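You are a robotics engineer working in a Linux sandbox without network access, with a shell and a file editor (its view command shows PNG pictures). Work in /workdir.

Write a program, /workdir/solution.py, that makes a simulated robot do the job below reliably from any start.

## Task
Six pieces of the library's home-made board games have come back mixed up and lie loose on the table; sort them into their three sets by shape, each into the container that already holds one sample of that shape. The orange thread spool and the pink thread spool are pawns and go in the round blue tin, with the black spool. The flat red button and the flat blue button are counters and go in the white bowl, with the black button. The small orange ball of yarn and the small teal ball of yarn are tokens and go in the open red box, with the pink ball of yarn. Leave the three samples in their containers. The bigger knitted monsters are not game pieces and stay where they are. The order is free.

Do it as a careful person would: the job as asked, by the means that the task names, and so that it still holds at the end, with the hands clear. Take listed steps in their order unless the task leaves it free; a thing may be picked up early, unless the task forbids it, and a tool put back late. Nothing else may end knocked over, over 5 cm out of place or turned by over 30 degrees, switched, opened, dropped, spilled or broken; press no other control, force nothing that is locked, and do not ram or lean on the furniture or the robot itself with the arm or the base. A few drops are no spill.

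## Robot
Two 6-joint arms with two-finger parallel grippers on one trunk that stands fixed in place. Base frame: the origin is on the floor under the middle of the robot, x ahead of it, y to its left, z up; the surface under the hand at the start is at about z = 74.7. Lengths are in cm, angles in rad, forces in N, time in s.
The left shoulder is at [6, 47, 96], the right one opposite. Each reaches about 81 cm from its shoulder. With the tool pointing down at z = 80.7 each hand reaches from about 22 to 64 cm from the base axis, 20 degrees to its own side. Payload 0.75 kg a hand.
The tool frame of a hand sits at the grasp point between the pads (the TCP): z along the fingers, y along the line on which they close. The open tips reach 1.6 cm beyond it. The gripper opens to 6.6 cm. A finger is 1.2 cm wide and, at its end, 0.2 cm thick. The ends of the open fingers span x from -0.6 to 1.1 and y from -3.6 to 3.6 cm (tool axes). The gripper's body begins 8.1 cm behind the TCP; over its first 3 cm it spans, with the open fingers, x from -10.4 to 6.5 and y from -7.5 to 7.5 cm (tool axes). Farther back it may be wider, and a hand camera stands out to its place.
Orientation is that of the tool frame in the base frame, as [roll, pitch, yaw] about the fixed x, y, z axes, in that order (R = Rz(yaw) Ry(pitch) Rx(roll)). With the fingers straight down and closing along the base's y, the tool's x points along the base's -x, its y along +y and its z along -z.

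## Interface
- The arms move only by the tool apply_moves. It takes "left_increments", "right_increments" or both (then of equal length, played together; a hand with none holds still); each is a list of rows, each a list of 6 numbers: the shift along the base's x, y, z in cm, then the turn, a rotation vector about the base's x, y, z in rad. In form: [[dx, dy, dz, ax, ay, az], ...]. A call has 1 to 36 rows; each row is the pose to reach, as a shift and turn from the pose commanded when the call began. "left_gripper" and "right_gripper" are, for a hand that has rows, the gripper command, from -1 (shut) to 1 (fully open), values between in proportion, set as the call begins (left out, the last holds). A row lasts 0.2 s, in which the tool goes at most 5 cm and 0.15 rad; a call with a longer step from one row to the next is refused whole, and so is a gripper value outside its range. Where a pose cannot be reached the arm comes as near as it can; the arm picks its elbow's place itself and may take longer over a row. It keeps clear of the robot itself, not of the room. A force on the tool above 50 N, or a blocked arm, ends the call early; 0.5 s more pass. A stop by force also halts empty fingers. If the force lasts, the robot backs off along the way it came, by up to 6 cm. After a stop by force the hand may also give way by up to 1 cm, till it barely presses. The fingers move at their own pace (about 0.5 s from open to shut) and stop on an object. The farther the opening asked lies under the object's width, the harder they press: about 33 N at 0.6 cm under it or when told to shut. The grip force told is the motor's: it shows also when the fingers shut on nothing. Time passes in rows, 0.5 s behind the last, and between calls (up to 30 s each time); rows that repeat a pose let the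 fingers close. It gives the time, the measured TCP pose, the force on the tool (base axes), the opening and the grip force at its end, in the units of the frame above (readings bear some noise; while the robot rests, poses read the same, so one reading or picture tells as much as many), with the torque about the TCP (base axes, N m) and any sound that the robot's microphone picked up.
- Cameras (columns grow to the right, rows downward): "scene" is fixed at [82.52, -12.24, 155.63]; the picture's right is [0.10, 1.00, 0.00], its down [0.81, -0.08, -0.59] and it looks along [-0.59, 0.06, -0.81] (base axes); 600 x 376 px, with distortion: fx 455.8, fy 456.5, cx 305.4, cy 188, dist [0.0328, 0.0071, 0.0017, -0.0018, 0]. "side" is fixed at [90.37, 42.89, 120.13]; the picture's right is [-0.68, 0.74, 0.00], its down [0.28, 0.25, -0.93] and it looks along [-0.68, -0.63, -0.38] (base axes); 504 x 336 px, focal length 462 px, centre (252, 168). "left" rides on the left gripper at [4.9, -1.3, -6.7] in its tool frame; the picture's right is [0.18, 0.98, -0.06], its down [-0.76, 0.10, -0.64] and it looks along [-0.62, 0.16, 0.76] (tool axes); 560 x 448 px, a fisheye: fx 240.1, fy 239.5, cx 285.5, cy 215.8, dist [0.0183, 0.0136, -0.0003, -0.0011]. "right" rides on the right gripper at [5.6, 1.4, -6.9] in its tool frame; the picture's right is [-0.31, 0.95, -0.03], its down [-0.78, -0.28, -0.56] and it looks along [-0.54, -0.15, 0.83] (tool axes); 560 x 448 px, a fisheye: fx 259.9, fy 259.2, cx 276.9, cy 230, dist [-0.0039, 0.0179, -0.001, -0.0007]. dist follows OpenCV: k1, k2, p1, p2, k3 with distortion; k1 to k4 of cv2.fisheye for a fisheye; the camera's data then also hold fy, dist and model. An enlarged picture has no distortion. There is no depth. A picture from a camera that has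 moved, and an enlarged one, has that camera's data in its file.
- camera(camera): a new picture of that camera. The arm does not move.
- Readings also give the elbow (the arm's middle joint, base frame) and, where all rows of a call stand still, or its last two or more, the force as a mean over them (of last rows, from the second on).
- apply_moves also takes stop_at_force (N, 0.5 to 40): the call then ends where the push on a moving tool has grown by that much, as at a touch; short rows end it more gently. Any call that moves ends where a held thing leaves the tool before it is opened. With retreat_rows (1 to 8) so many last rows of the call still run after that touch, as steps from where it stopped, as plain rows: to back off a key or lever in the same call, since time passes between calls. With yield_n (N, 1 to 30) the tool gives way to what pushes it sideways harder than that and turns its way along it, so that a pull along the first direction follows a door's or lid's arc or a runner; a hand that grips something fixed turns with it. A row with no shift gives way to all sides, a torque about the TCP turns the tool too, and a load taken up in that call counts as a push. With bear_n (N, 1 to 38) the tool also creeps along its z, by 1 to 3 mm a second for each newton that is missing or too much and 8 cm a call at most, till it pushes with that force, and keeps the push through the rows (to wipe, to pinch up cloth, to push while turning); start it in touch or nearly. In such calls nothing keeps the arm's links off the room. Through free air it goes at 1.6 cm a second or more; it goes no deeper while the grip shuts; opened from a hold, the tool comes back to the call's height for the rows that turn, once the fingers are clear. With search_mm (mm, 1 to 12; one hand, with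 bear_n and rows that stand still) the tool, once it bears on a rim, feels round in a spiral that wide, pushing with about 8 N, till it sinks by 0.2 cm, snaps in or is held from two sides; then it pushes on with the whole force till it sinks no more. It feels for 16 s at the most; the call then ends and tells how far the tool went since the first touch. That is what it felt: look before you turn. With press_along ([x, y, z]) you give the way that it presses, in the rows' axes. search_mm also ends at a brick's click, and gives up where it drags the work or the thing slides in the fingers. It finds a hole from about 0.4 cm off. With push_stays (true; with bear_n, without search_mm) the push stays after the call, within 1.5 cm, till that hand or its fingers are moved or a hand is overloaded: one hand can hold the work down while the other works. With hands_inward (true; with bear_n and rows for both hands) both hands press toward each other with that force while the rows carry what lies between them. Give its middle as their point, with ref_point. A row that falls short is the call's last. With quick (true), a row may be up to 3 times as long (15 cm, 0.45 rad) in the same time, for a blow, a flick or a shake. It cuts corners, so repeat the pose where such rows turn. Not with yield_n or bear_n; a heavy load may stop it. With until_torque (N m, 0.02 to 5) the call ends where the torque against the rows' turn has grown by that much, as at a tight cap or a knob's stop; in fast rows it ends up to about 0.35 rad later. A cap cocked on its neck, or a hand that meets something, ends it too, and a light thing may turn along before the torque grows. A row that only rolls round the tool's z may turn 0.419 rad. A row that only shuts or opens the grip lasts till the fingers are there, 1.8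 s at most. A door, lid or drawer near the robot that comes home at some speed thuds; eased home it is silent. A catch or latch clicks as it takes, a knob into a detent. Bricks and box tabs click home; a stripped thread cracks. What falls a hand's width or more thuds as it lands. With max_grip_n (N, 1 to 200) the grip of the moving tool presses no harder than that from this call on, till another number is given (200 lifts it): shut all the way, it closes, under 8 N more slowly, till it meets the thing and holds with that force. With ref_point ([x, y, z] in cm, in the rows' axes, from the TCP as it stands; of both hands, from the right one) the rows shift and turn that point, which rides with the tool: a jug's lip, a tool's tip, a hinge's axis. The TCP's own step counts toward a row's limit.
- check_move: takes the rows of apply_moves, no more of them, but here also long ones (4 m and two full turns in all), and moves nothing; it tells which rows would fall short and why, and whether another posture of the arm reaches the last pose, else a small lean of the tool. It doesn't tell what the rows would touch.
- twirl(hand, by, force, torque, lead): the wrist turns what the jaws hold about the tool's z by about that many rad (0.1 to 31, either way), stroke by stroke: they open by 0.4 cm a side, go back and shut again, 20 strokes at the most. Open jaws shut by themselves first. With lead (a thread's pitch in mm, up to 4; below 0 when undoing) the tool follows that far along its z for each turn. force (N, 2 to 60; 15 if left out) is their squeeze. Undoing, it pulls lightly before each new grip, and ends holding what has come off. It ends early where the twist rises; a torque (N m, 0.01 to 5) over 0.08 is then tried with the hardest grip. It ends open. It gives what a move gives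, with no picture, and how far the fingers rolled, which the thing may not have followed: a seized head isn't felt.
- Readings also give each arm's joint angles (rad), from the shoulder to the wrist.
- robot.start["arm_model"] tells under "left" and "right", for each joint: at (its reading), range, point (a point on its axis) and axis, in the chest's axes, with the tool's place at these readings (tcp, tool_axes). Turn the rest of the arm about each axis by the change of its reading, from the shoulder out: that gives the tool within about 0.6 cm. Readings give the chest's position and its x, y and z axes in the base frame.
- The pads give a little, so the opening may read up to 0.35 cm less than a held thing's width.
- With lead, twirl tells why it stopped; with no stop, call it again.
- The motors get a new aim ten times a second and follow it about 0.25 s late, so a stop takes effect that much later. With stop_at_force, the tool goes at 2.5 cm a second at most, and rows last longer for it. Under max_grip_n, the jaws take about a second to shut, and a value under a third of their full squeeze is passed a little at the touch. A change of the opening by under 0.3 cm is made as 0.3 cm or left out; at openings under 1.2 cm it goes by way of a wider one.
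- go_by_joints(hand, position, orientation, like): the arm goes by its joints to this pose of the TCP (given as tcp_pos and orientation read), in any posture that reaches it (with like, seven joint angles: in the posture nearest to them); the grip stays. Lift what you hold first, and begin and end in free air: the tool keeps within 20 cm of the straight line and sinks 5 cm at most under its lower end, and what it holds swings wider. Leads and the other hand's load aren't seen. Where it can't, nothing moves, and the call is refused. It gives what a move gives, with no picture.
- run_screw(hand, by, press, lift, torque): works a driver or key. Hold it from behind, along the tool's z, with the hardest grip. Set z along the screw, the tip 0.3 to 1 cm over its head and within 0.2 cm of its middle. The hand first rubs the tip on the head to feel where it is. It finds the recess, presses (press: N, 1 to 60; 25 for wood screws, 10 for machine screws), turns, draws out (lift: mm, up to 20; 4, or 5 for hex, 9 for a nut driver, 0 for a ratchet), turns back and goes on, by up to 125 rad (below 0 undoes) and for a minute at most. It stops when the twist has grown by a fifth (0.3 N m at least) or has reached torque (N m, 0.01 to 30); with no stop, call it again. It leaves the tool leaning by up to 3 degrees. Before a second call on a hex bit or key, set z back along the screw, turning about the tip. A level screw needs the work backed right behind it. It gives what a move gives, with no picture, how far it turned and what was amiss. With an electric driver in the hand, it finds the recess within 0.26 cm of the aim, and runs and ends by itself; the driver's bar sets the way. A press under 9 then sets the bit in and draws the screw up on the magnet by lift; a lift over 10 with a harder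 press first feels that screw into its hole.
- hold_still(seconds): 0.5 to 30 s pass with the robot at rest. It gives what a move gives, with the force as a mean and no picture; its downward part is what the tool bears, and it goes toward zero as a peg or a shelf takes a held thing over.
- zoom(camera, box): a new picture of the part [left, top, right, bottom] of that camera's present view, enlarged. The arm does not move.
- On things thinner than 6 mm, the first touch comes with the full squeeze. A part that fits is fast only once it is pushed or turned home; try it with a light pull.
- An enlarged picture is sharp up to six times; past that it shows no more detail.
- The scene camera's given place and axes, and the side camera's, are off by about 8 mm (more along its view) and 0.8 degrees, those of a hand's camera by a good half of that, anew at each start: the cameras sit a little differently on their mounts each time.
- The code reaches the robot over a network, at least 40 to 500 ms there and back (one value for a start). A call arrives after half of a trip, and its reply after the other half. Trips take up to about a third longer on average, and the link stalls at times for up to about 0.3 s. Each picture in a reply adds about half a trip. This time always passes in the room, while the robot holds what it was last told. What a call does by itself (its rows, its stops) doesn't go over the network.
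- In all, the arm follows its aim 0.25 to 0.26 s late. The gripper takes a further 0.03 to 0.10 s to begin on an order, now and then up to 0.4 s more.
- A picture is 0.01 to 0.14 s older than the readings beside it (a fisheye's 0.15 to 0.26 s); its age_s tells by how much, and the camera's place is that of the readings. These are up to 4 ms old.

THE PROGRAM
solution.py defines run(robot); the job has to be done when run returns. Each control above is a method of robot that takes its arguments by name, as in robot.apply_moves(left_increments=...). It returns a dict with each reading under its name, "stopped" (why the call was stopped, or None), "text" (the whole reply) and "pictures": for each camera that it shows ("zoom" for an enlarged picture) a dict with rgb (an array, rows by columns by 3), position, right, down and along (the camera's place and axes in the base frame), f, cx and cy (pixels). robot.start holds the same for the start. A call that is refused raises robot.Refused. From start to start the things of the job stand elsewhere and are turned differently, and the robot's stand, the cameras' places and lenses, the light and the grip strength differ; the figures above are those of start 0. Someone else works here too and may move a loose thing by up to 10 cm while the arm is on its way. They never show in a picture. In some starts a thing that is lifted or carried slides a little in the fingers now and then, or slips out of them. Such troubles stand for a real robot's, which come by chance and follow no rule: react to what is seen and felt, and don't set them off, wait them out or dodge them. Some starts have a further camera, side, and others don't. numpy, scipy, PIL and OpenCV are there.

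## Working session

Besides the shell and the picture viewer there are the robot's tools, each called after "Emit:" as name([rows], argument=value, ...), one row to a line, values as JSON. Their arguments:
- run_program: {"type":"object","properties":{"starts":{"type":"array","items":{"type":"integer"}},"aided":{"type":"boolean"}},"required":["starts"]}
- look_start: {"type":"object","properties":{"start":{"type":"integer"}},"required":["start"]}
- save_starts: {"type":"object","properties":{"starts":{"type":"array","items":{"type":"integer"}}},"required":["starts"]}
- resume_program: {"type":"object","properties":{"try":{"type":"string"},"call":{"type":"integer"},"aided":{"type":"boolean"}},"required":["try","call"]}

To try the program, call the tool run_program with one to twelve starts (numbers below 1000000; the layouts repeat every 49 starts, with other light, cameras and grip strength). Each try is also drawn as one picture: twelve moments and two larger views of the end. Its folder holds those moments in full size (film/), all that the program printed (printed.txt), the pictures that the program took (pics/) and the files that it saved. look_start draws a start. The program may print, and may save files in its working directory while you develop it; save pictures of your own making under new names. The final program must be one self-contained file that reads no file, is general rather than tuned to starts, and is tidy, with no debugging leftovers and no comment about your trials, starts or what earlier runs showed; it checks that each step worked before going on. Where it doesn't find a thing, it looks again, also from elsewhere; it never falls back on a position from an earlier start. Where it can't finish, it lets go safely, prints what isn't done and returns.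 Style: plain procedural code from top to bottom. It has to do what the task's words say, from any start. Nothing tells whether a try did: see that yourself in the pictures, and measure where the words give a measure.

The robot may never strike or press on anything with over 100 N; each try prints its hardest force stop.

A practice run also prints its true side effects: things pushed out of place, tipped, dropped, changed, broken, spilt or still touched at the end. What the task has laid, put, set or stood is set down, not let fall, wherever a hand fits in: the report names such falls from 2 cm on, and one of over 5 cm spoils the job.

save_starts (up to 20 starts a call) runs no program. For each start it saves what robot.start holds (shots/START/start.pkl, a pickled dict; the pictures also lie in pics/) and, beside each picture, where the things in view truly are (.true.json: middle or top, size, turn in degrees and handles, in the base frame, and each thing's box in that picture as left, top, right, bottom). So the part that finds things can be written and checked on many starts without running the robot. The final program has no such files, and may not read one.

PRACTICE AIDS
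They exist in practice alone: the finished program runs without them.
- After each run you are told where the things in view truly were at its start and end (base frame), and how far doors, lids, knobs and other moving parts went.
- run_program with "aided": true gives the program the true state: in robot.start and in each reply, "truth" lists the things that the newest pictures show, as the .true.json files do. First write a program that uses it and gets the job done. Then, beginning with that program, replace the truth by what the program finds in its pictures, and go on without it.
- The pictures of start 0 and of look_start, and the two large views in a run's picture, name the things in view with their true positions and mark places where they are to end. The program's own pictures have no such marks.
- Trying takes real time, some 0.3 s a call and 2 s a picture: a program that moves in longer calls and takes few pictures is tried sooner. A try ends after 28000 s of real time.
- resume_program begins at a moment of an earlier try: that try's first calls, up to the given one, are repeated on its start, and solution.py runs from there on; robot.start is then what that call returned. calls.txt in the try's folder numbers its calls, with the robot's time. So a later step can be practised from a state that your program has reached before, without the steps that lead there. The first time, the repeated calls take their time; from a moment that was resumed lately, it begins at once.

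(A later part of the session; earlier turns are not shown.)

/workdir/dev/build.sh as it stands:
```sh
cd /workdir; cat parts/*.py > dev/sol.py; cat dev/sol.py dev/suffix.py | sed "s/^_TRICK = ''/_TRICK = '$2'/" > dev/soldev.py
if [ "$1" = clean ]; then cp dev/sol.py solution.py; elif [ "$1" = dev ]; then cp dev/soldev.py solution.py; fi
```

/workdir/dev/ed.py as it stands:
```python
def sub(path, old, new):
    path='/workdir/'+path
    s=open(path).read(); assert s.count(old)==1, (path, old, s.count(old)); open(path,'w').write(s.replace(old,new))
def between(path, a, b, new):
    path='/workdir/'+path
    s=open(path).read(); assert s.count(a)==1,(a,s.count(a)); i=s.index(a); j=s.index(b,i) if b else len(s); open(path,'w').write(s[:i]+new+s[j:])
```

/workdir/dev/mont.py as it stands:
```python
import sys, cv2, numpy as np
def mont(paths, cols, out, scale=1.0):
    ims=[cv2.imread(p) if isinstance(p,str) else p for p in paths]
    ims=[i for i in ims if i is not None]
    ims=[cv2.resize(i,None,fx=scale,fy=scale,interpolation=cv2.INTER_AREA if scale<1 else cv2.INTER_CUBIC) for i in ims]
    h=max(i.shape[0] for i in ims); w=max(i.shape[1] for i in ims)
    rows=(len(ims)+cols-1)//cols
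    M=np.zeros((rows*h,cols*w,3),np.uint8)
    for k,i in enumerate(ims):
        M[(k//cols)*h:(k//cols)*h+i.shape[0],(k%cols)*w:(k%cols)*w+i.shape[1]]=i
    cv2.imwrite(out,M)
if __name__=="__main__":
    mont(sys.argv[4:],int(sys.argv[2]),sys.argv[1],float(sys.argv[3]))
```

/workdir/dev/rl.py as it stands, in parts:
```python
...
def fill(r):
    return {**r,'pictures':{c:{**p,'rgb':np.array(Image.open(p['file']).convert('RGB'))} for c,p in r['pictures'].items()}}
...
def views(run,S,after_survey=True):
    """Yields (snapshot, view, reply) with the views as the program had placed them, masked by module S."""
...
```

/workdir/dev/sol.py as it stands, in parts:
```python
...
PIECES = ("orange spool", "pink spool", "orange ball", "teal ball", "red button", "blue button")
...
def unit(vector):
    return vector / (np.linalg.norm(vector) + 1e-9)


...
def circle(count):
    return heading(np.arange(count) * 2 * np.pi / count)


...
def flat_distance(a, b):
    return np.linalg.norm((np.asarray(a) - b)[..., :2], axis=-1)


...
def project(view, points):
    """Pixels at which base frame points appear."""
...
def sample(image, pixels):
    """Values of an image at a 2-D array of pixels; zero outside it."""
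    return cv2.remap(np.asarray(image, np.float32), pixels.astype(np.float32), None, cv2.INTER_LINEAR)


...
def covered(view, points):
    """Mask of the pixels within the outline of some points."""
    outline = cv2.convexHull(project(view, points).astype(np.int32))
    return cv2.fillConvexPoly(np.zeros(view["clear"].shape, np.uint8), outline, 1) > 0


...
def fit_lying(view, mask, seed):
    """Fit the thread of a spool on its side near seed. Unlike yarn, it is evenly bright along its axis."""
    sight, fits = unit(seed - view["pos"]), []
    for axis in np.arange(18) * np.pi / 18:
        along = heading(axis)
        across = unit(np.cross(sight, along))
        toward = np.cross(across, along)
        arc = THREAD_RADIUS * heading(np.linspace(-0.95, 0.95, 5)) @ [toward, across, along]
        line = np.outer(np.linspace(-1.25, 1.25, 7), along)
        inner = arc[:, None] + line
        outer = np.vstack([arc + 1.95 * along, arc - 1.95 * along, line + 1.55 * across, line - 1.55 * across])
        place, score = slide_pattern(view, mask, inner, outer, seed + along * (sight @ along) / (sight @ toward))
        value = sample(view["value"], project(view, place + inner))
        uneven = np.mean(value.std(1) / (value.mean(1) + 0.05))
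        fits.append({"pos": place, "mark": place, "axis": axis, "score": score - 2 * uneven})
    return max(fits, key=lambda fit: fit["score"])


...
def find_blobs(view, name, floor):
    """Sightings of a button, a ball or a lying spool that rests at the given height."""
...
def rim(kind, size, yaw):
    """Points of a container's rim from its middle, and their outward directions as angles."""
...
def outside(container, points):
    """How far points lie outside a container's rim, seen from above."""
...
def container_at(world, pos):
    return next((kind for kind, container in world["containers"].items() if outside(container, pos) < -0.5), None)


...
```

```bash
cd /workdir && cut -c1-220 runs/018_start756/printed.txt | grep -v '^ *$' | head -150
```

```text
#0 survey None
  #44 locate_container box True [ 48.34 -23.51  75.06] size 6.00 yaw 1.52 score 0.80
  #44 locate_container tin True [50.09 11.44 75.06] size 7.18 yaw 0.00 score 0.81
  #44 locate_container bowl True [51.14 -6.71 75.06] size 5.18 yaw 0.00 score 0.69
  #44 survey table 75.06
   right q [-0.44  0.16 -0.57  0.94  0.12 -2.19] t [-0.13  0.07 -0.44] mount [-0.72  0.25  0.92]
   left q [-0.65 -0.2   0.24  2.24 -1.72  1.31] t [-0.25  0.17 -0.16] mount [-0.38  0.03 -0.1 ]
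   orange spool[34.58 -3.84 77.56] 0.96; pink spool[ 36.98 -16.83  77.36] 0.99; teal ball[40.99 -0.43 76.51] 1.00; blue button[38.23 10.81 75.24] 0.95; red button[ 32.52 -18.45  75.24] 0.85; orange ball[42.2  -8.2  76.51
  #47 has_moved True orange spool [34.83 -6.81 77.51] 0.91 None
  #47 note_pieces orange spool[34.83 -6.81 77.51] 0.91
  #47 pick False width 5.29 at [34.95 -3.3  85.46]
  #50 note_pieces pink spool[ 37.06 -16.78  77.31] 0.95
  #53 note_pieces pink spool[ 37.08 -16.76  77.31] 0.94
  #56 pick True width 2.60 at [ 37.43 -16.67  77.96]
TOPPLED pink spool
#63 survey None
  #105 locate_container box True [ 48.44 -23.76  74.9 ] size 5.98 yaw 1.52 score 0.80
  #105 locate_container tin True [50.19 11.34 74.9 ] size 7.18 yaw 0.00 score 0.82
  #105 locate_container bowl True [51.19 -6.81 74.9 ] size 5.18 yaw 0.00 score 0.69
  #105 survey table 74.90
   right q [-0.37  0.23 -0.11  1.02 -0.19 -2.08] t [ 0.03 -0.08 -0.25] mount [-0.71  0.24  0.93]
   left q [-0.61 -0.23  0.06  2.23 -1.77  1.27] t [-0.29  0.24 -0.41] mount [-0.39  0.04 -0.11]
   orange spool[35.05 -7.1  77.35] 0.98; pink spool[ 39.34 -17.68  76.35] LYING 2.97 0.98; teal ball[40.98 -0.52 76.35] 1.00; blue button[38.23 10.75 75.07] 0.95; red button[ 32.46 -18.6   75.07] 0.90; orange ball[42.2  
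#105 transfer t=196 left orange spool[35.05 -7.1  77.35] 0.98 -> tin
   grasp [35.2  -7.38 78.18] yaw -1.08 lean 0.48 w 5.3 gap 3.00
   release [53.25  8.28 78.48] yaw -0.79 lean 0.48 w 3.9 gap 1.30 drop 0.3
  #108 note_pieces orange spool[35.03 -6.95 77.2 ] 0.94
  #110 note_pieces orange spool[34.85 -6.72 77.35] 0.96
  #113 pick True width 2.74 at [35.04 -6.92 78.02]
  #117 locate_container tin True [50.34 11.34 74.9 ] size 7.18 yaw 0.00 score 0.51
  #121 settle True 3 miss [ 0.07 -0.01 -0.07] [0.14 0.5  0.09]
  #128 touch_down True h 3.50 F [-3.7, 4.1, 5.5]
  #131 set_down True [53.4   8.28 78.48] yaw -0.79 lean 0.48 w 3.9 gap 1.30 drop 0.3
  #133 has_moved False blue button [58.01 13.83 75.07] 0.74 None
  #133 note_pieces orange spool[53.76  7.88 77.45] 0.93
#133 transfer t=257 right orange ball[42.22 -8.29 76.35] 0.97 -> box
   grasp [42.22 -8.29 75.6 ] yaw 0.44 lean 0.00 w 5.6 gap 1.65
   release [ 51.86 -23.93  76.92] yaw -0.05 lean 0.24 w 3.9 gap 1.00 drop 1.1
  #138 note_pieces orange ball[42.16 -8.32 76.35] 0.98
  #141 settle True 3 miss [-0.16 -0.13 -0.35] [-0.23  0.51 -0.17]
  #142 note_pieces orange ball[42.14 -8.33 76.35] 0.96
  #145 pick True width 1.89 at [42.06 -8.34 75.39]
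  #149 locate_container box True [ 48.29 -23.61  74.9 ] size 5.98 yaw 1.52 score 0.67
  #152 settle True 3 miss [-0.01  0.04 -0.07] [-0.13  0.43  0.24]
  #158 set_down True [ 51.71 -23.78  76.92] yaw -0.05 lean 0.24 w 3.9 gap 1.00 drop 1.1
  #160 note_pieces orange ball[ 52.32 -23.75  76.55] 0.77
#160 transfer t=309 right teal ball[40.68 -0.58 76.35] 0.87 -> box
   grasp [40.73 -0.51 75.6 ] yaw 0.93 lean 0.12 w 5.6 gap 2.02
   release [ 48.46 -20.19  77.32] yaw 1.52 lean 0.24 w 3.9 gap 1.02 drop 1.5
  #163 note_pieces teal ball[40.95 -0.56 76.35] 1.00
  #165 note_pieces teal ball[40.96 -0.59 76.35] 0.98
  #168 settle True 3 miss [ 0.03 -0.1  -0.22] [-0.4   0.09 -0.18]
  #169 pick True width 1.50 at [41.21 -0.59 75.42]
  #173 locate_container box True [ 48.29 -23.61  74.9 ] size 5.98 yaw 1.52 score 0.68
  #176 settle True 3 miss [-0.13  0.11 -0.11] [ 0.21  0.31 -0.11]
  #182 set_down True [ 48.46 -20.19  77.32] yaw 1.52 lean 0.24 w 3.9 gap 1.02 drop 1.5
  #184 has_moved False orange spool [ 61.05 -26.78  77.2 ] 0.70 None
  #184 note_pieces teal ball[ 48.18 -19.4   76.55] 0.86
#184 transfer t=354 right red button[ 32.35 -18.56  75.07] 0.94 -> bowl
   grasp [ 32.35 -18.56  74.97] yaw 3.12 lean 0.00 w 4.6 gap 1.69
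   release [51.21 -6.79 76.63] yaw 0.79 lean 0.24 w 3.2 gap 1.11 drop 0.3
  #187 note_pieces red button[ 32.48 -18.56  75.07] 0.85
  #189 note_pieces red button[ 32.51 -18.59  75.07] 0.95
  #191 note_pieces red button[ 32.51 -18.61  75.07] 0.98
  #196 touch_down True h 0.10 F [-7.4, -7.3, 4.9]
  #197 pick True width 2.05 at [ 32.56 -18.71  75.02]
  #201 locate_container bowl True [51.29 -6.81 74.9 ] size 5.18 yaw 0.00 score 0.42
  #206 settle True 3 miss [-0.1  -0.12 -0.27] [-0.47  0.22 -0.06]
  #209 set_down True [51.31 -6.79 76.63] yaw 0.79 lean 0.24 w 3.2 gap 1.11 drop 0.3
  #211 note_pieces red button[51.28 -6.81 75.82] 1.00
#211 transfer t=398 right pink spool[ 39.14 -17.68  76.35] LYING 2.97 0.90 -> [39.49 -0.01 74.9 ]
   grasp [ 39.3  -17.71  75.67] yaw -0.17 lean 0.24 w 5.3 gap 2.16
   release [39.57  0.13 75.97] yaw 1.05 lean 0.24 w 4.9 gap 3.00 drop 0.3
  #214 note_pieces pink spool[ 39.31 -17.68  76.35] LYING 2.97 0.98
  #217 note_pieces pink spool[ 39.29 -17.67  76.35] LYING 2.97 0.83
  #220 settle True 3 miss [0.09 0.25 0.12] [ 0.25 -0.08  0.07]
  #222 pick False width 5.31 at [ 39.53 -17.5   75.74]
#222 transfer t=418 right pink spool[ 39.29 -17.67  76.35] LYING 2.97 0.83 -> [39.49 -0.01 74.9 ]
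   grasp [ 39.46 -17.7   75.67] yaw -0.17 lean 0.24 w 5.3 gap 2.05
   release [39.57  0.13 75.97] yaw 1.05 lean 0.24 w 4.9 gap 3.00 drop 0.3
  #226 note_pieces pink spool[ 39.32 -17.46  76.35] LYING 2.97 0.97
  #228 note_pieces pink spool[ 39.34 -17.47  76.35] LYING 2.97 0.91
  #231 pick False width 5.31 at [ 39.4  -17.54  75.72]
#231 transfer t=433 right pink spool[ 39.34 -17.47  76.35] LYING 2.97 0.91 -> [39.49 -0.01 74.9 ]
   grasp [ 39.5  -17.5   75.67] yaw -0.17 lean 0.24 w 5.3 gap 2.03
   release [39.57  0.13 75.97] yaw 1.05 lean 0.24 w 4.9 gap 3.00 drop 0.3
  #235 note_pieces pink spool[ 39.48 -16.47  76.35] LYING 2.97 0.99
  #238 note_pieces pink spool[ 39.49 -16.45  76.35] LYING 2.97 0.84
  #242 pick False width 5.31 at [ 39.67 -16.37  75.57]
#242 transfer t=450 left blue button[38.23 10.75 75.07] 0.95 -> [39.49 -0.01 74.9 ]
   grasp [38.24 10.75 74.97] yaw -0.08 lean 0.12 w 4.6 gap 2.73
   release [39.5  -0.02 75.27] yaw -0.79 lean 0.12 w 4.2 gap 3.00 drop 0.3
  #248 note_pieces blue button[38.23 10.76 75.07] 0.99
  #250 note_pieces blue button[38.28 10.77 75.07] 1.00
  #252 note_pieces blue button[38.26 10.75 75.07] 1.00
  #255 settle True 3 miss [ 0.01  0.11 -0.08] [ 0.07  0.08 -0.11]
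  #259 touch_down True h 0.12 F [-3.9, 3.6, 4.8]
  #260 pick True width 2.05 at [38.37 10.82 75.02]
  #264 note_pieces False
  #268 settle True 3 miss [-0.09 -0.01 -0.16] [0.08 0.12 0.06]
  #275 touch_down True h 0.14 F [13.6, -19.3, 5.9]
  #278 set_down True [39.5  -0.02 75.27] yaw -0.79 lean 0.12 w 4.2 gap 3.00 drop 0.3
  #280 note_pieces blue button[39.71 -0.35 75.07] 0.99
#280 transfer t=505 right blue button[39.71 -0.35 75.07] 0.99 -> bowl
   grasp [39.71 -0.35 74.97] yaw 0.94 lean 0.00 w 4.6 gap 3.00
   release [51.31 -6.79 76.98] yaw 0.79 lean 0.24 w 3.2 gap 1.26 drop 0.3
  #286 note_pieces blue button[39.7  -0.48 75.07] 0.96
  #288 note_pieces blue button[39.71 -0.5  75.07] 0.96
  #290 note_pieces blue button[39.66 -0.51 75.07] 0.98
  #293 settle True 3 miss [ 0.15 -0.02 -0.42] [-0.09  0.04 -0.2 ]
  #299 touch_down True h 0.13 F [-12.5, -18.0, 1.9]
  #300 pick True width 2.05 at [39.84 -0.5  75.03]
  #304 locate_container bowl True [51.29 -6.66 74.9 ] size 5.18 yaw 0.00 score 0.52
  #307 settle True 3 miss [-0.06 -0.16 -0.08] [-0.29  0.07  0.19]
  #313 set_down True [51.31 -6.64 76.98] yaw 0.79 lean 0.24 w 3.2 gap 1.26 drop 0.3
  #315 note_pieces blue button[51.61 -6.4  75.82] 1.00
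#315 transfer t=558 right pink spool[ 39.49 -16.45  76.35] LYING 2.97 0.84 -> [39.49 -0.01 74.9 ]
   grasp [ 39.65 -16.48  75.67] yaw -0.17 lean 0.24 w 5.3 gap 1.93
   release [39.57  0.13 75.97] yaw 1.05 lean 0.24 w 4.9 gap 3.00 drop 0.3
  #318 note_pieces pink spool[ 39.52 -16.25  76.35] LYING 2.97 0.99
  #321 note_pieces pink spool[ 39.5  -16.24  76.35] LYING 2.97 0.81
  #325 pick False width 5.31 at [ 39.81 -16.28  75.63]
#325 transfer t=576 right pink spool[ 39.5  -16.24  76.35] LYING 2.97 0.81 -> [39.49 -0.01 74.9 ]
   grasp [ 39.67 -16.27  75.67] yaw -0.17 lean 0.24 w 5.3 gap 1.92
   release [39.57  0.13 75.97] yaw 1.05 lean 0.24 w 4.9 gap 3.00 drop 0.3
  #329 note_pieces pink spool[ 39.52 -16.21  76.35] LYING 2.97 0.99
  #331 note_pieces pink spool[ 39.48 -16.22  76.35] LYING 2.97 0.83
  #334 pick False width 5.31 at [ 39.54 -16.39  75.69]
#334 transfer t=590 right pink spool[ 39.48 -16.22  76.35] LYING 2.97 0.83 -> [39.49 -0.01 74.9 ]
   grasp [ 39.64 -16.24  75.67] yaw -0.17 lean 0.24 w 5.3 gap 1.95
   release [39.57  0.13 75.97] yaw 1.05 lean 0.24 w 4.9 gap 3.00 drop 0.3
  #338 note_pieces pink spool[ 39.45 -16.33  76.35] LYING 2.97 0.99
  #340 note_pieces pink spool[ 39.45 -16.36  76.35] LYING 2.97 0.85
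  #343 pick False width 5.31 at [ 39.52 -16.37  75.76]
#343 transfer t=606 right pink spool[ 39.45 -16.36  76.35] LYING 2.97 0.85 -> [39.49 -0.01 74.9 ]
   grasp [ 39.62 -16.39  75.67] yaw -0.17 lean 0.24 w 5.3 gap 1.97
   release [39.57  0.13 75.97] yaw 1.05 lean 0.24 w 4.9 gap 3.00 drop 0.3
  #347 note_pieces pink spool[ 39.45 -16.33  76.35] LYING 2.97 0.98
  #349 note_pieces pink spool[ 39.48 -16.32  76.35] LYING 2.97 0.87
  #353 pick False width 5.31 at [ 39.82 -16.31  75.52]
#353 transfer t=622 right pink spool[ 39.48 -16.32  76.35] LYING 2.97 0.87 -> [39.49 -0.01 74.9 ]
   grasp [ 39.64 -16.34  75.67] yaw -0.17 lean 0.24 w 5.3 gap 1.95
   release [39.57  0.13 75.97] yaw 1.05 lean 0.24 w 4.9 gap 3.00 drop 0.3
  #357 note_pieces pink spool[ 39.57 -16.11  76.35] LYING 2.97 0.99
  #359 note_pieces pink spool[ 39.57 -16.09  76.35] LYING 2.97 0.90
  #363 pick False width 5.31 at [ 39.75 -16.15  75.57]
#363 transfer t=638 right pink spool[ 39.57 -16.09  76.35] LYING 2.97 0.90 -> [39.49 -0.01 74.9 ]
   grasp [ 39.73 -16.12  75.67] yaw -0.17 lean 0.24 w 5.3 gap 1.86
   release [39.57  0.13 75.97] yaw 1.05 lean 0.24 w 4.9 gap 3.00 drop 0.3
  #367 note_pieces pink spool[ 39.62 -16.04  76.35] LYING 2.97 0.98
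```

```bash
cd /workdir && cat dev/see.py dev/t_lying.py dev/rl.py; cut -c1-220 runs/018_start301/printed.txt | grep -v '^ *$' | head -80
```

```text
"""see.py run:call[,call] ... -> montage /tmp/m.png"""
import sys; sys.path.insert(0,'/workdir/dev')
import rl, numpy as np, cv2
from PIL import Image
from mont import mont
ims=[]
for a in sys.argv[1:]:
    run,calls=a.split(':'); log=rl.files(run)
    for c in map(int,calls.split(',')):
        for p in log[c][2]['pictures'].values():
            im=np.array(Image.open(p['file']).convert('RGB')); cv2.putText(im,f'{run} {c}',(3,14),0,0.5,(255,255,0),1); ims.append(im[...,::-1].copy())
k=1 if len(ims)<=4 else 0.85 if len(ims)<=6 else 0.65
mont([cv2.resize(i,None,fx=k,fy=k,interpolation=cv2.INTER_AREA) for i in ims],2 if len(ims)in(2,4) else 3 if len(ims)<=6 else 4,'/tmp/m.png')
import sys; sys.path.insert(0,'/workdir/dev')
import rl, sol as S, numpy as np, cv2
from mont import mont
np.set_printoptions(precision=2,suppress=True,linewidth=220)
ims=[]
for a in sys.argv[1:]:
    run,rng=a.split(':'); lo,hi=map(int,rng.split('-'))
    for s,v,r in rl.views(run,S):
        if not lo<=s['call']<=hi or not s['mount']: continue
        for name in ('pink spool','orange spool'):
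            for seen in S.find_blobs(v,name,s['table']):
                if seen['score']<0.2 or S.unit(v['pos']-seen['pos'])[2]<0.6: continue
                t=[t for t in r['truth'] if 'spool' in t['name'] and S.flat_distance(t['centre'],seen['pos'])<2.5]
                ly=int(bool(t) and t[0].get('tilt',0)>60)
                c=S.project(v,seen['pos']); k=3*S.np.linalg.norm(seen['pos']-v['pos'])/20
                M=np.array([[k,0,100-k*c[0]],[0,k,100-k*c[1]]]); im=cv2.warpAffine((v['rgb'][...,::-1]*255).astype(np.uint8),M,(200,200))
                for e in S.project(v,seen['pos']+seen.get('edge',np.zeros((1,3)))): cv2.circle(im,tuple(((e-c)*k+100).astype(int).tolist()),1,(0,160,0) if ly else (255,0,0),-1)
                cv2.putText(im,'%s %d %.2f u%.2f'%(run[-2:],s['call'],seen['score'],seen.get('un',0)),(2,12),0,0.45,(0,0,0),1)
                ims.append((ly,seen['score'],im))
                if 0: print(run,s['call'],name,'%.2f'%seen['score'],seen['pos']-t[0]['centre'],'%.0f'%np.degrees(seen['axis']),(t[0]['yaw']+90)%180)
ims=[i for i in ims if i[0]][::2]; print(len(ims))
mont([i[2] for i in ims[:40]],8,'/tmp/m.png')
"""Loading and replaying of logged runs."""
import pickle, glob, os, sys, numpy as np
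from PIL import Image
def files(run):
    log=pickle.load(open(f'/workdir/runs/{run}/log.pkl','rb'))
    pics=sorted(glob.glob(f'/workdir/runs/{run}/pics/*.png'),key=lambda p:int(os.path.basename(p).split('_')[0]))
    rest=[p for p in pics if not os.path.basename(p).startswith('000_')]
    for i,(n,k,r) in enumerate(log):
        for c,p in r['pictures'].items():
            p['file']=f'/workdir/runs/{run}/pics/000_{c}.png' if i==0 else rest.pop(0)
            assert p['file'].endswith(c+'.png')
    return log
def fill(r):
    return {**r,'pictures':{c:{**p,'rgb':np.array(Image.open(p['file']).convert('RGB'))} for c,p in r['pictures'].items()}}
class Replay:
    replay=True
    class Refused(Exception): pass
    def __init__(s,run):
        s.log=files(run); s.i=0
        st=int(run.split('start')[1].split('_')[0]); f=f'/workdir/shots/{st}/start.pkl'
        s.start=fill(s.log[0][2])
        if os.path.exists(f):
            for c,p in pickle.load(open(f,'rb'))['pictures'].items():
                if not np.array_equal(p['rgb'],s.start['pictures'][c]['rgb']): print('start picture differs',c)
    def __getattr__(s,n):
        def f(**k):
            s.i+=1; assert s.log[s.i][0]==n,(s.i,n); return fill(s.log[s.i][2])
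        return f
def replay(run):
    src=open(f'/workdir/runs/{run}/solution.py').read().split('# ======== development harness')[0]+open('/workdir/dev/suffix.py').read()
    g={}; exec(src,g); os.chdir(f'/workdir/runs/{run}'); g['run'](Replay(run))
def views(run,S,after_survey=True):
    """Yields (snapshot, view, reply) with the views as the program had placed them, masked by module S."""
    log=files(run)
    for s in pickle.load(open(f'/workdir/runs/{run}/snap.pkl','rb')):
        if after_survey and not s['containers']: continue
        r=fill(log[s['call']][2]); p=r['pictures'][s['camera']]; s['file']=p['file']
        v=S.make_view(p); v.update(pos=s['pos'],axes=s['axes'],width=s['width'],camera=s['camera'])
        if s['mount']: v['clear']=S.past_the_hand(v,s['mount'],s['load'])
        yield s,v,r
if __name__=='__main__':
    replay(sys.argv[1])
#0 survey None
  #44 locate_container box True [ 53.44 -23.27  73.95] size 6.36 yaw -0.04 score 0.79
  #44 locate_container tin True [54.24 11.93 73.95] size 7.38 yaw 0.00 score 0.80
  #44 locate_container bowl True [55.69 -6.22 73.95] size 5.18 yaw 0.00 score 0.69
  #44 survey table 73.95
   right q [ 0.33  0.07  0.3  -0.82  0.16 -2.83] t [0.01 0.31 0.16] mount [-0.5  -0.16  0.32]
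   left q [ 0.44  0.41 -0.05 -0.6  -0.68 -2.1 ] t [-0.24  0.31  0.34] mount [0.05 0.24 0.24]
   teal ball[44.67 -0.69 75.4 ] 1.00; pink spool[36.85 -8.78 75.95] 0.99; red button[ 39.7  -14.8   74.12] 0.96; orange ball[45.45 -8.53 75.4 ] 1.00; orange spool[38.17 13.   75.95] 0.99; blue button[39.12  1.54 74.12] 0
  #47 note_pieces orange spool[38.19 12.92 75.9 ] 0.97
  #50 note_pieces orange spool[38.19 12.97 76.  ] 0.84
  #53 settle True 3 miss [-0.01 -0.01 -0.12] [-0.11  0.23  0.09]
  #54 pick True width 2.23 at [38.36 12.7  76.22]
  #58 settle True 3 miss [ 0.03 -0.05  0.02] [-0.16 -0.13  0.03]
TOPPLED orange spool
  #65 note_pieces pink spool[37.22 -8.78 75.85] 0.96
  #67 note_pieces pink spool[37.25 -8.78 75.85] 0.99
  #69 pick True width 2.18 at [37.49 -8.83 76.11]
TOPPLED pink spool
#76 survey None
  #118 locate_container box True [ 53.39 -23.17  73.93] size 6.36 yaw -0.04 score 0.80
  #118 locate_container tin True [54.34 11.88 73.93] size 7.38 yaw 0.00 score 0.79
  #118 locate_container bowl True [55.94 -6.12 73.93] size 5.08 yaw 0.00 score 0.68
  #118 survey table 73.93
   right q [ 0.12  0.17  0.39 -0.72  0.04 -2.91] t [-0.05  0.37  0.23] mount [-0.49 -0.14  0.33]
   left q [ 0.3   0.41 -0.19 -0.63 -0.55 -2.19] t [-0.34  0.12  0.25] mount [0.06 0.25 0.24]
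   teal ball[44.74 -0.75 75.38] 1.00; pink spool[39.07 -8.45 75.38] LYING 0.17 0.92; red button[ 39.78 -14.83  74.11] 0.95; orange ball[45.5  -8.59 75.38] 1.00; blue button[39.18  1.47 74.11] 0.87
#118 search_piece orange spool [53.39 -5.72 73.95]
  #121 note_pieces False
  #124 note_pieces False
  #127 note_pieces False
  #132 note_pieces False
  #137 has_moved False orange spool [37.94 11.05 75.38] 0.76 1.3962634015954636
  #137 note_pieces False
  #140 note_pieces False
  #143 note_pieces False
  #148 has_moved False orange spool [37.77 11.15 75.38] 0.81 1.3962634015954636
  #148 note_pieces False
  #151 note_pieces False
  #154 note_pieces False
  #157 has_moved False orange spool [37.85 11.24 75.38] 0.82 1.3962634015954636
  #157 note_pieces False
  #162 note_pieces False
  #165 note_pieces False
  #168 has_moved False orange spool [ 68.61 -29.29  75.38] 0.59 1.7453292519943295
  #168 note_pieces False
  #171 has_moved False pink spool [ 82.33 -27.22  75.78] 0.50 None
  #171 has_moved False orange spool [ 76.12 -38.14  75.38] 0.64 2.792526803190927
  #171 note_pieces False
  #171 search_piece False
#171 transfer t=314 left pink spool[39.05 -8.55 75.38] LYING 0.17 0.92 -> tin
   grasp [39.1  -8.87 74.76] yaw -1.40 lean 0.48 w 5.3 gap 1.05
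   release [57.22 10.22 76.56] yaw -0.52 lean 0.48 w 5.3 gap 1.45 drop 1.5
  #176 note_pieces pink spool[39.08 -8.52 75.38] LYING 0.17 0.85
  #178 note_pieces pink spool[39.1  -8.47 75.38] LYING 0.17 0.87
  #180 pick True width 3.94 at [39.11 -8.65 74.45]
  #184 locate_container tin True [54.49 11.88 73.93] size 7.38 yaw 0.00 score 0.50
  #187 settle True 3 miss [ 0.   -0.01  0.02] [-0.05  0.11 -0.13]
  #193 set_down True [57.37 10.22 76.56] yaw -0.52 lean 0.48 w 5.3 gap 1.45 drop 1.5
  #195 note_pieces pink spool[57.09 10.38 75.68] LYING 0.17 0.87
#195 transfer t=354 right orange ball[45.53 -8.72 75.38] 0.95 -> box
   grasp [45.53 -8.72 74.63] yaw 0.90 lean 0.00 w 5.6 gap 1.69
   release [ 57.07 -23.32  76.35] yaw -0.04 lean 0.24 w 3.9 gap 1.08 drop 1.5
  #200 note_pieces orange ball[45.52 -8.61 75.38] 0.98
  #203 note_pieces orange ball[45.56 -8.61 75.38] 0.95
  #206 settle True 3 miss [ 0.07  0.09 -0.02] [ 0.11 -0.12 -0.15]
  #207 pick True width 1.58 at [45.63 -8.48 74.59]
  #211 locate_container box True [ 53.54 -23.02  73.93] size 6.36 yaw -0.04 score 0.60
  #214 settle True 3 miss [ 0.1  -0.14 -0.01] [-0.15  0.18  0.09]
  #220 set_down True [ 57.22 -23.17  76.35] yaw -0.04 lean 0.24 w 3.9 gap 1.08 drop 1.5
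  #222 note_pieces orange ball[ 57.08 -23.22  75.58] 0.88
#222 transfer t=399 right teal ball[44.72 -0.83 75.38] 1.00 -> box
   grasp [44.88 -0.77 74.65] yaw 0.36 lean 0.24 w 5.6 gap 2.85
   release [ 53.69 -19.34  76.35] yaw 1.53 lean 0.24 w 3.9 gap 1.08 drop 1.5
  #225 note_pieces teal ball[44.72 -0.74 75.38] 1.00
  #228 note_pieces teal ball[44.69 -0.76 75.38] 0.97
  #231 settle True 3 miss [ 0.02  0.19 -0.08] [ 0.19 -0.03  0.01]
  #232 pick True width 1.39 at [44.87 -0.66 74.31]
  #236 locate_container box True [ 53.39 -22.87  73.93] size 6.36 yaw -0.04 score 0.59
  #240 settle True 3 miss [ 0.11  0.08 -0.  ] [ 0.17 -0.02 -0.16]
  #245 set_down True [ 53.54 -19.19  76.35] yaw 1.53 lean 0.24 w 3.9 gap 1.08 drop 1.5
```

```bash
cd /workdir && python - <<'E'
import pickle, numpy as np
np.set_printoptions(precision=2,suppress=True,linewidth=200)
log=pickle.load(open('runs/018_start756/log.pkl','rb'))
for i in list(range(216,232))+list(range(322,326)):
    n,k,r=log[i]
    print(i,n,{a:b for a,b in k.items() if 'incr' not in a},r.get('right_tcp_pos'),r.get('right_width'),r.get('right_grasp_force'),r.get('right_force'), [ (t['name'],np.round(t['centre'],2),t.get('size'),t.get('tilt')) for t in r.get('truth',[]) if 'pink' in t['name'] and 'spool' in t['name']])
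E
python dev/see.py 018_start756:214,217 018_start301:137,148
```

```text
216 apply_moves {} [39.46, -17.87, 80.44] 5.29 0.0 [-8.2, -9.4, 1.9] []
217 camera {'camera': 'right'} None None None None []
218 apply_moves {} [39.53, -17.4, 78.0] 5.29 0.1 [-7.2, -7.9, 5.8] []
219 apply_moves {} [39.63, -17.2, 78.03] 5.29 0.1 [0.9, -1.2, 4.3] []
220 apply_moves {} [39.44, -17.33, 77.85] 5.29 0.0 [0.4, 1.3, 2.9] []
221 apply_moves {'right_gripper': -1.0, 'max_grip_n': 25} [39.42, -17.34, 77.82] 1.61 23.7 [0.3, 0.0, 5.1] []
222 apply_moves {'right_gripper': 0.6060606060606062} [39.42, -17.37, 77.81] 5.31 0.1 [-1.5, -2.5, -0.6] []
223 apply_moves {} [38.78, -18.11, 84.19] 5.31 0.1 [-1.3, -0.8, -9.0] []
224 apply_moves {'right_gripper': 0.6060606060606062} [39.64, -17.57, 86.38] 5.31 0.0 [3.8, 3.0, -7.5] []
225 apply_moves {} [39.59, -17.32, 85.7] 5.31 0.0 [5.8, 5.9, 2.1] []
226 camera {'camera': 'right'} None None None None []
227 apply_moves {} [39.52, -17.34, 81.08] 5.31 0.2 [3.6, 2.7, 7.0] []
228 camera {'camera': 'right'} None None None None []
229 apply_moves {} [39.3, -17.39, 77.81] 5.31 0.0 [2.7, 2.6, 5.2] []
230 apply_moves {'right_gripper': -1.0, 'max_grip_n': 25} [39.3, -17.38, 77.79] 1.61 24.1 [2.2, 4.0, 9.5] []
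231 apply_moves {'right_gripper': 0.6060606060606062} [39.29, -17.4, 77.79] 5.31 0.0 [-1.3, -3.5, -0.1] []
322 apply_moves {} [39.83, -15.97, 78.36] 5.29 0.1 [2.1, 4.7, 5.6] []
323 apply_moves {} [39.72, -16.13, 77.74] 5.29 0.1 [3.2, 2.8, 4.1] []
324 apply_moves {'right_gripper': -1.0, 'max_grip_n': 25} [39.67, -16.13, 77.7] 1.61 24.4 [-3.1, -2.7, 3.6] []
325 apply_moves {'right_gripper': 0.6060606060606062} [39.69, -16.14, 77.7] 5.31 0.1 [-1.3, -3.8, -0.3] []
```

View /tmp/m.png

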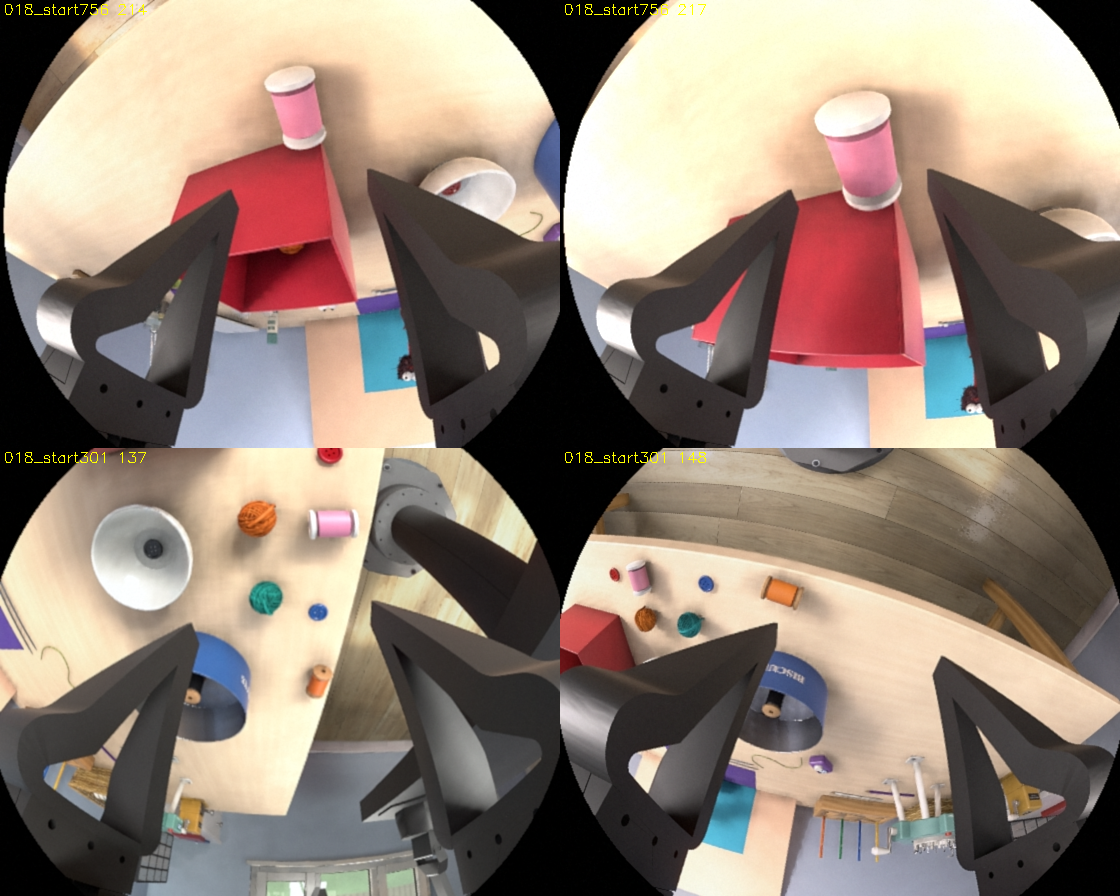

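```bash
cd /workdir && cat dev/t_fp.py; grep -n "lying\|LYING" runs/018_start1003/printed.txt | cut -c1-200 | tail -30; grep -n "confirm" -B25 runs/018_start1003/printed.txt | cut -c1-160 | head -60
```

```text
"""All sightings away from any true piece (clutter), and lying spools, in all hand views."""
import sys,glob,os; sys.path.insert(0,'/workdir/dev')
import rl, sol as S, numpy as np, cv2, pickle
cv2.setNumThreads(1)
rows=[]
for d in sorted(sum([glob.glob('/workdir/runs/%s*'%a) for a in sys.argv[1:]],[])):
  run=os.path.basename(d)
  if not os.path.exists(d+'/snap.pkl'): continue
  snaps=pickle.load(open(d+'/snap.pkl','rb')); first=next(s for s in snaps if s['containers']); C=first['containers']
  centre=(C['box']['pos']+C['tin']['pos'])/2; back=S.unit(np.cross(C['tin']['pos']-C['box']['pos'],S.UP))
  for s,v,r in rl.views(run,S,False):
    survey=not s['containers']
    if not s['mount'] and not survey: continue
    found=S.find_standing_spools(v,first['table'],centre,42)+[x for n in S.PIECES for x in S.find_blobs(v,n,first['table'])]
    found+=[{**x,'alt':1} for x in S.find_blobs({**v,'pink':v['pale pink']},'pink spool',first['table'])]
    for x in found:
        if x['score']<0.4 or S.flat_distance(x['pos'],centre)>50: continue
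        p=s['pieces'].get(x['name'])
        true=S.lying(x) and any('spool' in t['name'] and t.get('tilt',0)>60 and S.flat_distance(t['centre'],x['pos'])<1.6 for t in r.get('truth',[])) and not S.container_at(first,x['pos']) and s['held']!=x['name']
        clutter=(x['pos']-centre)@back>3 and min(S.outside(c,x['pos']) for c in C.values())>(3.5 if survey else 2)
        if not(true or clutter): continue
        px=S.project(v,x['pos']); k=int(4*v['focal'][0]/np.linalg.norm(x['pos']-v['pos']))
        im=cv2.resize(cv2.getRectSubPix((v['rgb'][...,::-1]*255).astype(np.uint8),(2*k,2*k),tuple(px)),(130,130))
        rows.append({**x,'run':run,'call':s['call'],'true':true,'kind':x['name']+' lying'*S.lying(x)+' alt'*x.get('alt',0),'im':im,'steep':S.unit(v['pos']-x['pos'])[2],'dist':np.linalg.norm(x['pos']-v['pos'])})
pickle.dump(rows,open('/tmp/fp_%s.pkl'%sys.argv[1],'wb'))
25:   orange ball[35.48  0.69 75.46] 1.00; orange spool[38.73 21.1  75.46] LYING 1.57 0.94; blue button[38.45 -4.82 74.19] 0.88; pink spool[39.34 -8.83 75.46] LYING 0.00 0.98; teal ball[43.33  4.09 75
26:#115 transfer t=205 left orange spool[38.73 21.1  75.46] LYING 1.57 0.94 -> tin
30:  #118 note_pieces orange spool[38.73 21.1  75.46] LYING 1.57 0.94
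32:  #120 note_pieces orange spool[38.57 22.13 75.46] LYING 2.44 0.34
38:  #142 note_pieces orange spool[56.43 12.07 75.76] LYING 2.44 0.34
39:#142 transfer t=264 left pink spool[39.34 -8.83 75.46] LYING 0.00 0.98 -> tin
42:  #145 note_pieces pink spool[39.12 -8.87 75.46] LYING 0.00 0.96
43:  #147 note_pieces pink spool[39.11 -8.89 75.46] LYING 0.00 0.97
47-  #163 set_down True [49.8  11.25 76.64] yaw -2.36 lean 0.48 w 5.3 gap 1.09 drop 1.5
48-  #165 note_pieces False
49-#165 search_piece pink spool [50.03 11.48 75.76]
50-  #168 note_pieces False
51-  #171 note_pieces False
52-  #174 has_moved False blue button [60.75 14.35 74.19] 0.59 None
53-  #174 note_pieces False
54-  #177 has_moved False pink spool [49.86 16.41 75.76] 0.75 1.0471975511965976
55-  #177 has_moved False orange ball [57.94 10.81 75.76] 0.69 None
56-  #177 has_moved False blue button [47.28  8.1  74.19] 0.58 None
57-  #177 note_pieces False
58-  #180 note_pieces False
59-  #183 note_pieces False
60-  #188 note_pieces False
61-  #193 note_pieces False
62-  #196 note_pieces False
63-  #199 has_moved False orange ball [57.16 11.6  75.76] 0.65 None
64-  #199 note_pieces False
65-  #202 note_pieces False
66-  #207 note_pieces False
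67-  #210 note_pieces False
68-  #213 has_moved False orange spool [ 61.87 -26.25  75.46] 0.65 1.5707963267948966
69-  #213 note_pieces False
70-  #216 note_pieces False
71-  #216 search_piece False
72:The pink spool was set down, but no picture confirms where it lies.
```

```bash
cd /workdir && python dev/see.py 018_start1003:118,120,165,177
```

```text
(no output)
```

View /tmp/m.png

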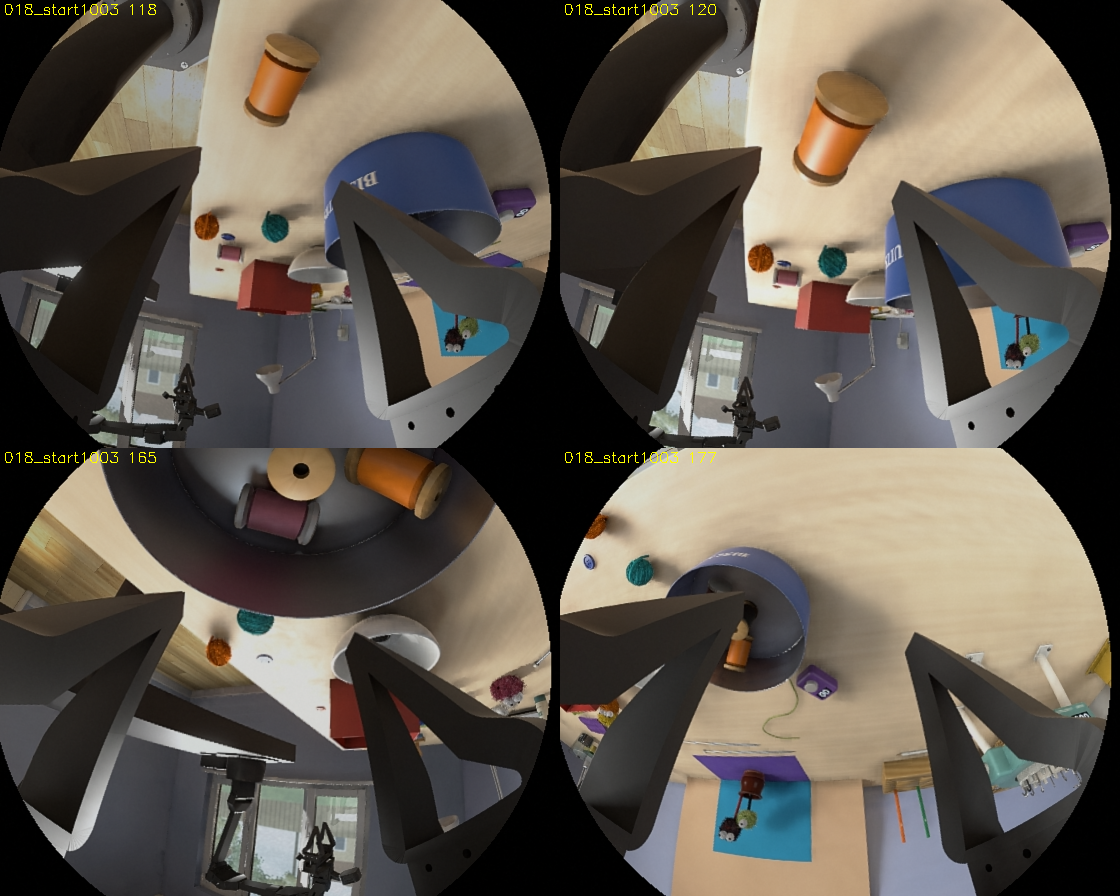

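```bash
cd /workdir && grep -l TOPPLED runs/*/printed.txt; grep -l "FORCED SLIP" runs/*/printed.txt; cat > dev/t_ly2.py <<'E'
"""Lying-spool scores of true and false sightings under pattern variants."""
import sys,glob,os; sys.path.insert(0,'/workdir/dev')
import rl, sol as S, numpy as np, cv2, pickle
cv2.setNumThreads(1)
src=open('/workdir/dev/sol.py').read()
def variant(*subs):
    s=src
    for a,b in subs:
        assert a in s,a; s=s.replace(a,b)
    g={}; exec(s,g); return g
V={'base':variant(),
   'far':variant(('arc + 1.95 * along, arc - 1.95 * along','arc + 2.7 * along, arc - 2.7 * along')),
   'both':variant(('arc + 1.95 * along, arc - 1.95 * along','arc[1::2] + 1.95 * along, arc[1::2] - 1.95 * along, arc[::2] + 2.7 * along, arc[::2] - 2.7 * along'))}
rows=[]
for d in sorted(sum([glob.glob('/workdir/runs/%s*'%a) for a in sys.argv[1:]],[])):
  run=os.path.basename(d)
  if not os.path.exists(d+'/snap.pkl'): continue
  snaps=pickle.load(open(d+'/snap.pkl','rb')); first=next(s for s in snaps if s['containers']); C=first['containers']
  centre=(C['box']['pos']+C['tin']['pos'])/2; back=S.unit(np.cross(C['tin']['pos']-C['box']['pos'],S.UP))
  for s,v,r in rl.views(run,S,False):
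    survey=not s['containers']
    if not s['mount'] and not survey: continue
    hidden=np.zeros_like(v['clear'])
    for c in C.values():
        ring=c['pos']+S.rim(c['kind'],c['size'],c['yaw'])[0]
        if ((ring-v['pos'])@v['axes'][2]).min()>1: hidden|=S.covered(v,np.vstack([ring,ring+S.UP*c['height']]))
    for name in S.PIECES[:2]:
      base=S.find_blobs(v,name,first['table'])
      if not any(x['score']>0.3 for x in base): continue
      alts={k:g['find_blobs'](v,name,first['table']) for k,g in V.items() if k!='base'}
      for i,x in enumerate(base):
        if x['score']<0.3 or S.flat_distance(x['pos'],centre)>50: continue
        tr=[t for t in r.get('truth',[]) if 'spool' in t['name'] and t.get('tilt',0)>60 and S.flat_distance(t['centre'],x['pos'])<1.8]
        true=bool(tr) and not S.container_at(first,x['pos']) and s['held']!=x['name']
        clutter=(x['pos']-centre)@back>3 and min(S.outside(c,x['pos']) for c in C.values())>(3.5 if survey else 2)
        if not(true or clutter): continue
        px=S.project(v,x['pos']); k=int(4*v['focal'][0]/np.linalg.norm(x['pos']-v['pos']))
        im=cv2.resize(cv2.getRectSubPix((v['rgb'][...,::-1]*255).astype(np.uint8),(2*k,2*k),tuple(px)),(130,130))
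        around=S.project(v,x['pos']+2.2*S.circle(12)[None])
        rows.append({**x,'run':run,'call':s['call'],'true':true,'im':im,'steep':S.unit(v['pos']-x['pos'])[2],'dist':np.linalg.norm(x['pos']-v['pos']),
            'cut':S.sample(v['clear']&~hidden,around).min()<0.5,'alts':{'base':x,**{k:a[i] for k,a in alts.items()}},'truth':tr[0]['centre'] if true else None})
pickle.dump(rows,open('/tmp/ly_%s.pkl'%sys.argv[1],'wb'))
E
sh dev/build.sh; (timeout 550 python dev/t_ly2.py 018 011 010 & timeout 550 python dev/t_ly2.py 016 015; wait); ls -la /tmp/ly_*
```

```text
runs/011_start51/printed.txt
runs/011_start52/printed.txt
runs/011_start53/printed.txt
runs/011_start65/printed.txt
runs/018_start1003/printed.txt
runs/018_start301/printed.txt
runs/018_start599/printed.txt
runs/018_start756/printed.txt
runs/010_start49/printed.txt
runs/010_start50/printed.txt
runs/010_start62/printed.txt
runs/010_start65/printed.txt
-rw-r--r-- 1 agent agent 44733041 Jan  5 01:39 /tmp/ly_016.pklTraceback (most recent call last):
  File "/workdir/dev/t_ly2.py", line 20, in <module>
    for s,v,r in rl.views(run,S,False):
                 ~~~~~~~~^^^^^^^^^^^^^
  File "/workdir/dev/rl.py", line 37, in views
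    r=fill(log[s['call']][2]); p=r['pictures'][s['camera']]; s['file']=p['file']
                                 ~~~~~~~~~~~~~^^^^^^^^^^^^^
KeyError: 'scene'
```

```bash
cd /workdir && python - <<'E'
import sys; sys.path.insert(0,'dev')
from ed import sub
sub('dev/rl.py',"        r=fill(log[s['call']][2]); p=","        if s['camera'] not in log[s['call']][2]['pictures']: continue\n        r=fill(log[s['call']][2]); p=")
E
(timeout 550 python dev/t_ly2.py 018 & timeout 550 python dev/t_ly2.py 011 010; wait); python - <<'E'
import pickle,glob,numpy as np,sys,cv2
sys.path.insert(0,'/workdir/dev')
from mont import mont
np.set_printoptions(precision=2,suppress=True,linewidth=200)
R=sum([pickle.load(open(f,'rb')) for f in glob.glob('/tmp/ly_*.pkl')],[])
for name in ('orange spool','pink spool'):
  for k in ('base','far','both'):
    T=[r for r in R if r['name']==name and r['true'] and r['steep']>0.6 and not r['cut']]
    F=[r for r in R if r['name']==name and not r['true'] and r['steep']>0.6]
    print(name,k,'true n',len(T),np.percentile([r['alts'][k]['score'] for r in T],[2,10,25,50,75,90]),'err',np.percentile([np.linalg.norm((r['alts'][k]['pos']-r['truth'])[:2]) for r in T],[50,90,98]))
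    print('     false free',np.sort([r['alts'][k]['score'] for r in F if not r['cut']])[::-1][:8],'cut',np.sort([r['alts'][k]['score'] for r in F if r['cut']])[::-1][:8])
F=sorted([r for r in R if not r['true']],key=lambda r:-r['score'])[:32]
ims=[]
for r in F:
    im=r['im'].copy(); cv2.putText(im,'%s %.2f %.2f c%d'%(r['name'][0],r['score'],r['steep'],r['cut']),(1,11),0,0.4,(255,0,0),1); ims.append(im)
mont(ims,8,'/tmp/m.png')
E
```

```text
orange spool base true n 70 [0.48 0.72 0.76 0.82 0.88 0.9 ] err [0.36 0.48 1.02]
     false free [0.71 0.69 0.65 0.64 0.64 0.64 0.63 0.63] cut [0.85 0.84 0.83 0.82 0.75 0.74 0.72 0.72]
orange spool far true n 70 [0.58 0.71 0.79 0.82 0.88 0.91] err [0.36 0.53 0.9 ]
     false free [0.84 0.82 0.82 0.82 0.81 0.81 0.81 0.8 ] cut [0.92 0.88 0.86 0.86 0.85 0.85 0.84 0.83]
orange spool both true n 70 [0.53 0.71 0.78 0.82 0.88 0.9 ] err [0.36 0.55 1.05]
     false free [0.75 0.73 0.72 0.72 0.71 0.7  0.7  0.7 ] cut [0.88 0.86 0.86 0.84 0.79 0.77 0.76 0.76]
pink spool base true n 88 [0.71 0.84 0.88 0.92 0.96 0.98] err [0.37 0.87 1.02]
     false free [0.69 0.64 0.62 0.62 0.58 0.58 0.55 0.52] cut [0.67 0.67 0.67 0.66 0.66 0.63 0.61 0.58]
pink spool far true n 88 [0.82 0.86 0.88 0.93 0.96 0.98] err [0.37 0.88 1.02]
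     false free [0.71 0.67 0.67 0.66 0.65 0.64 0.62 0.6 ] cut [0.86 0.85 0.79 0.76 0.76 0.76 0.74 0.74]
pink spool both true n 88 [0.8  0.85 0.88 0.92 0.96 0.98] err [0.37 0.88 1.02]
     false free [0.69 0.67 0.67 0.62 0.61 0.61 0.58 0.57] cut [0.81 0.81 0.81 0.73 0.69 0.69 0.69 0.69]
```

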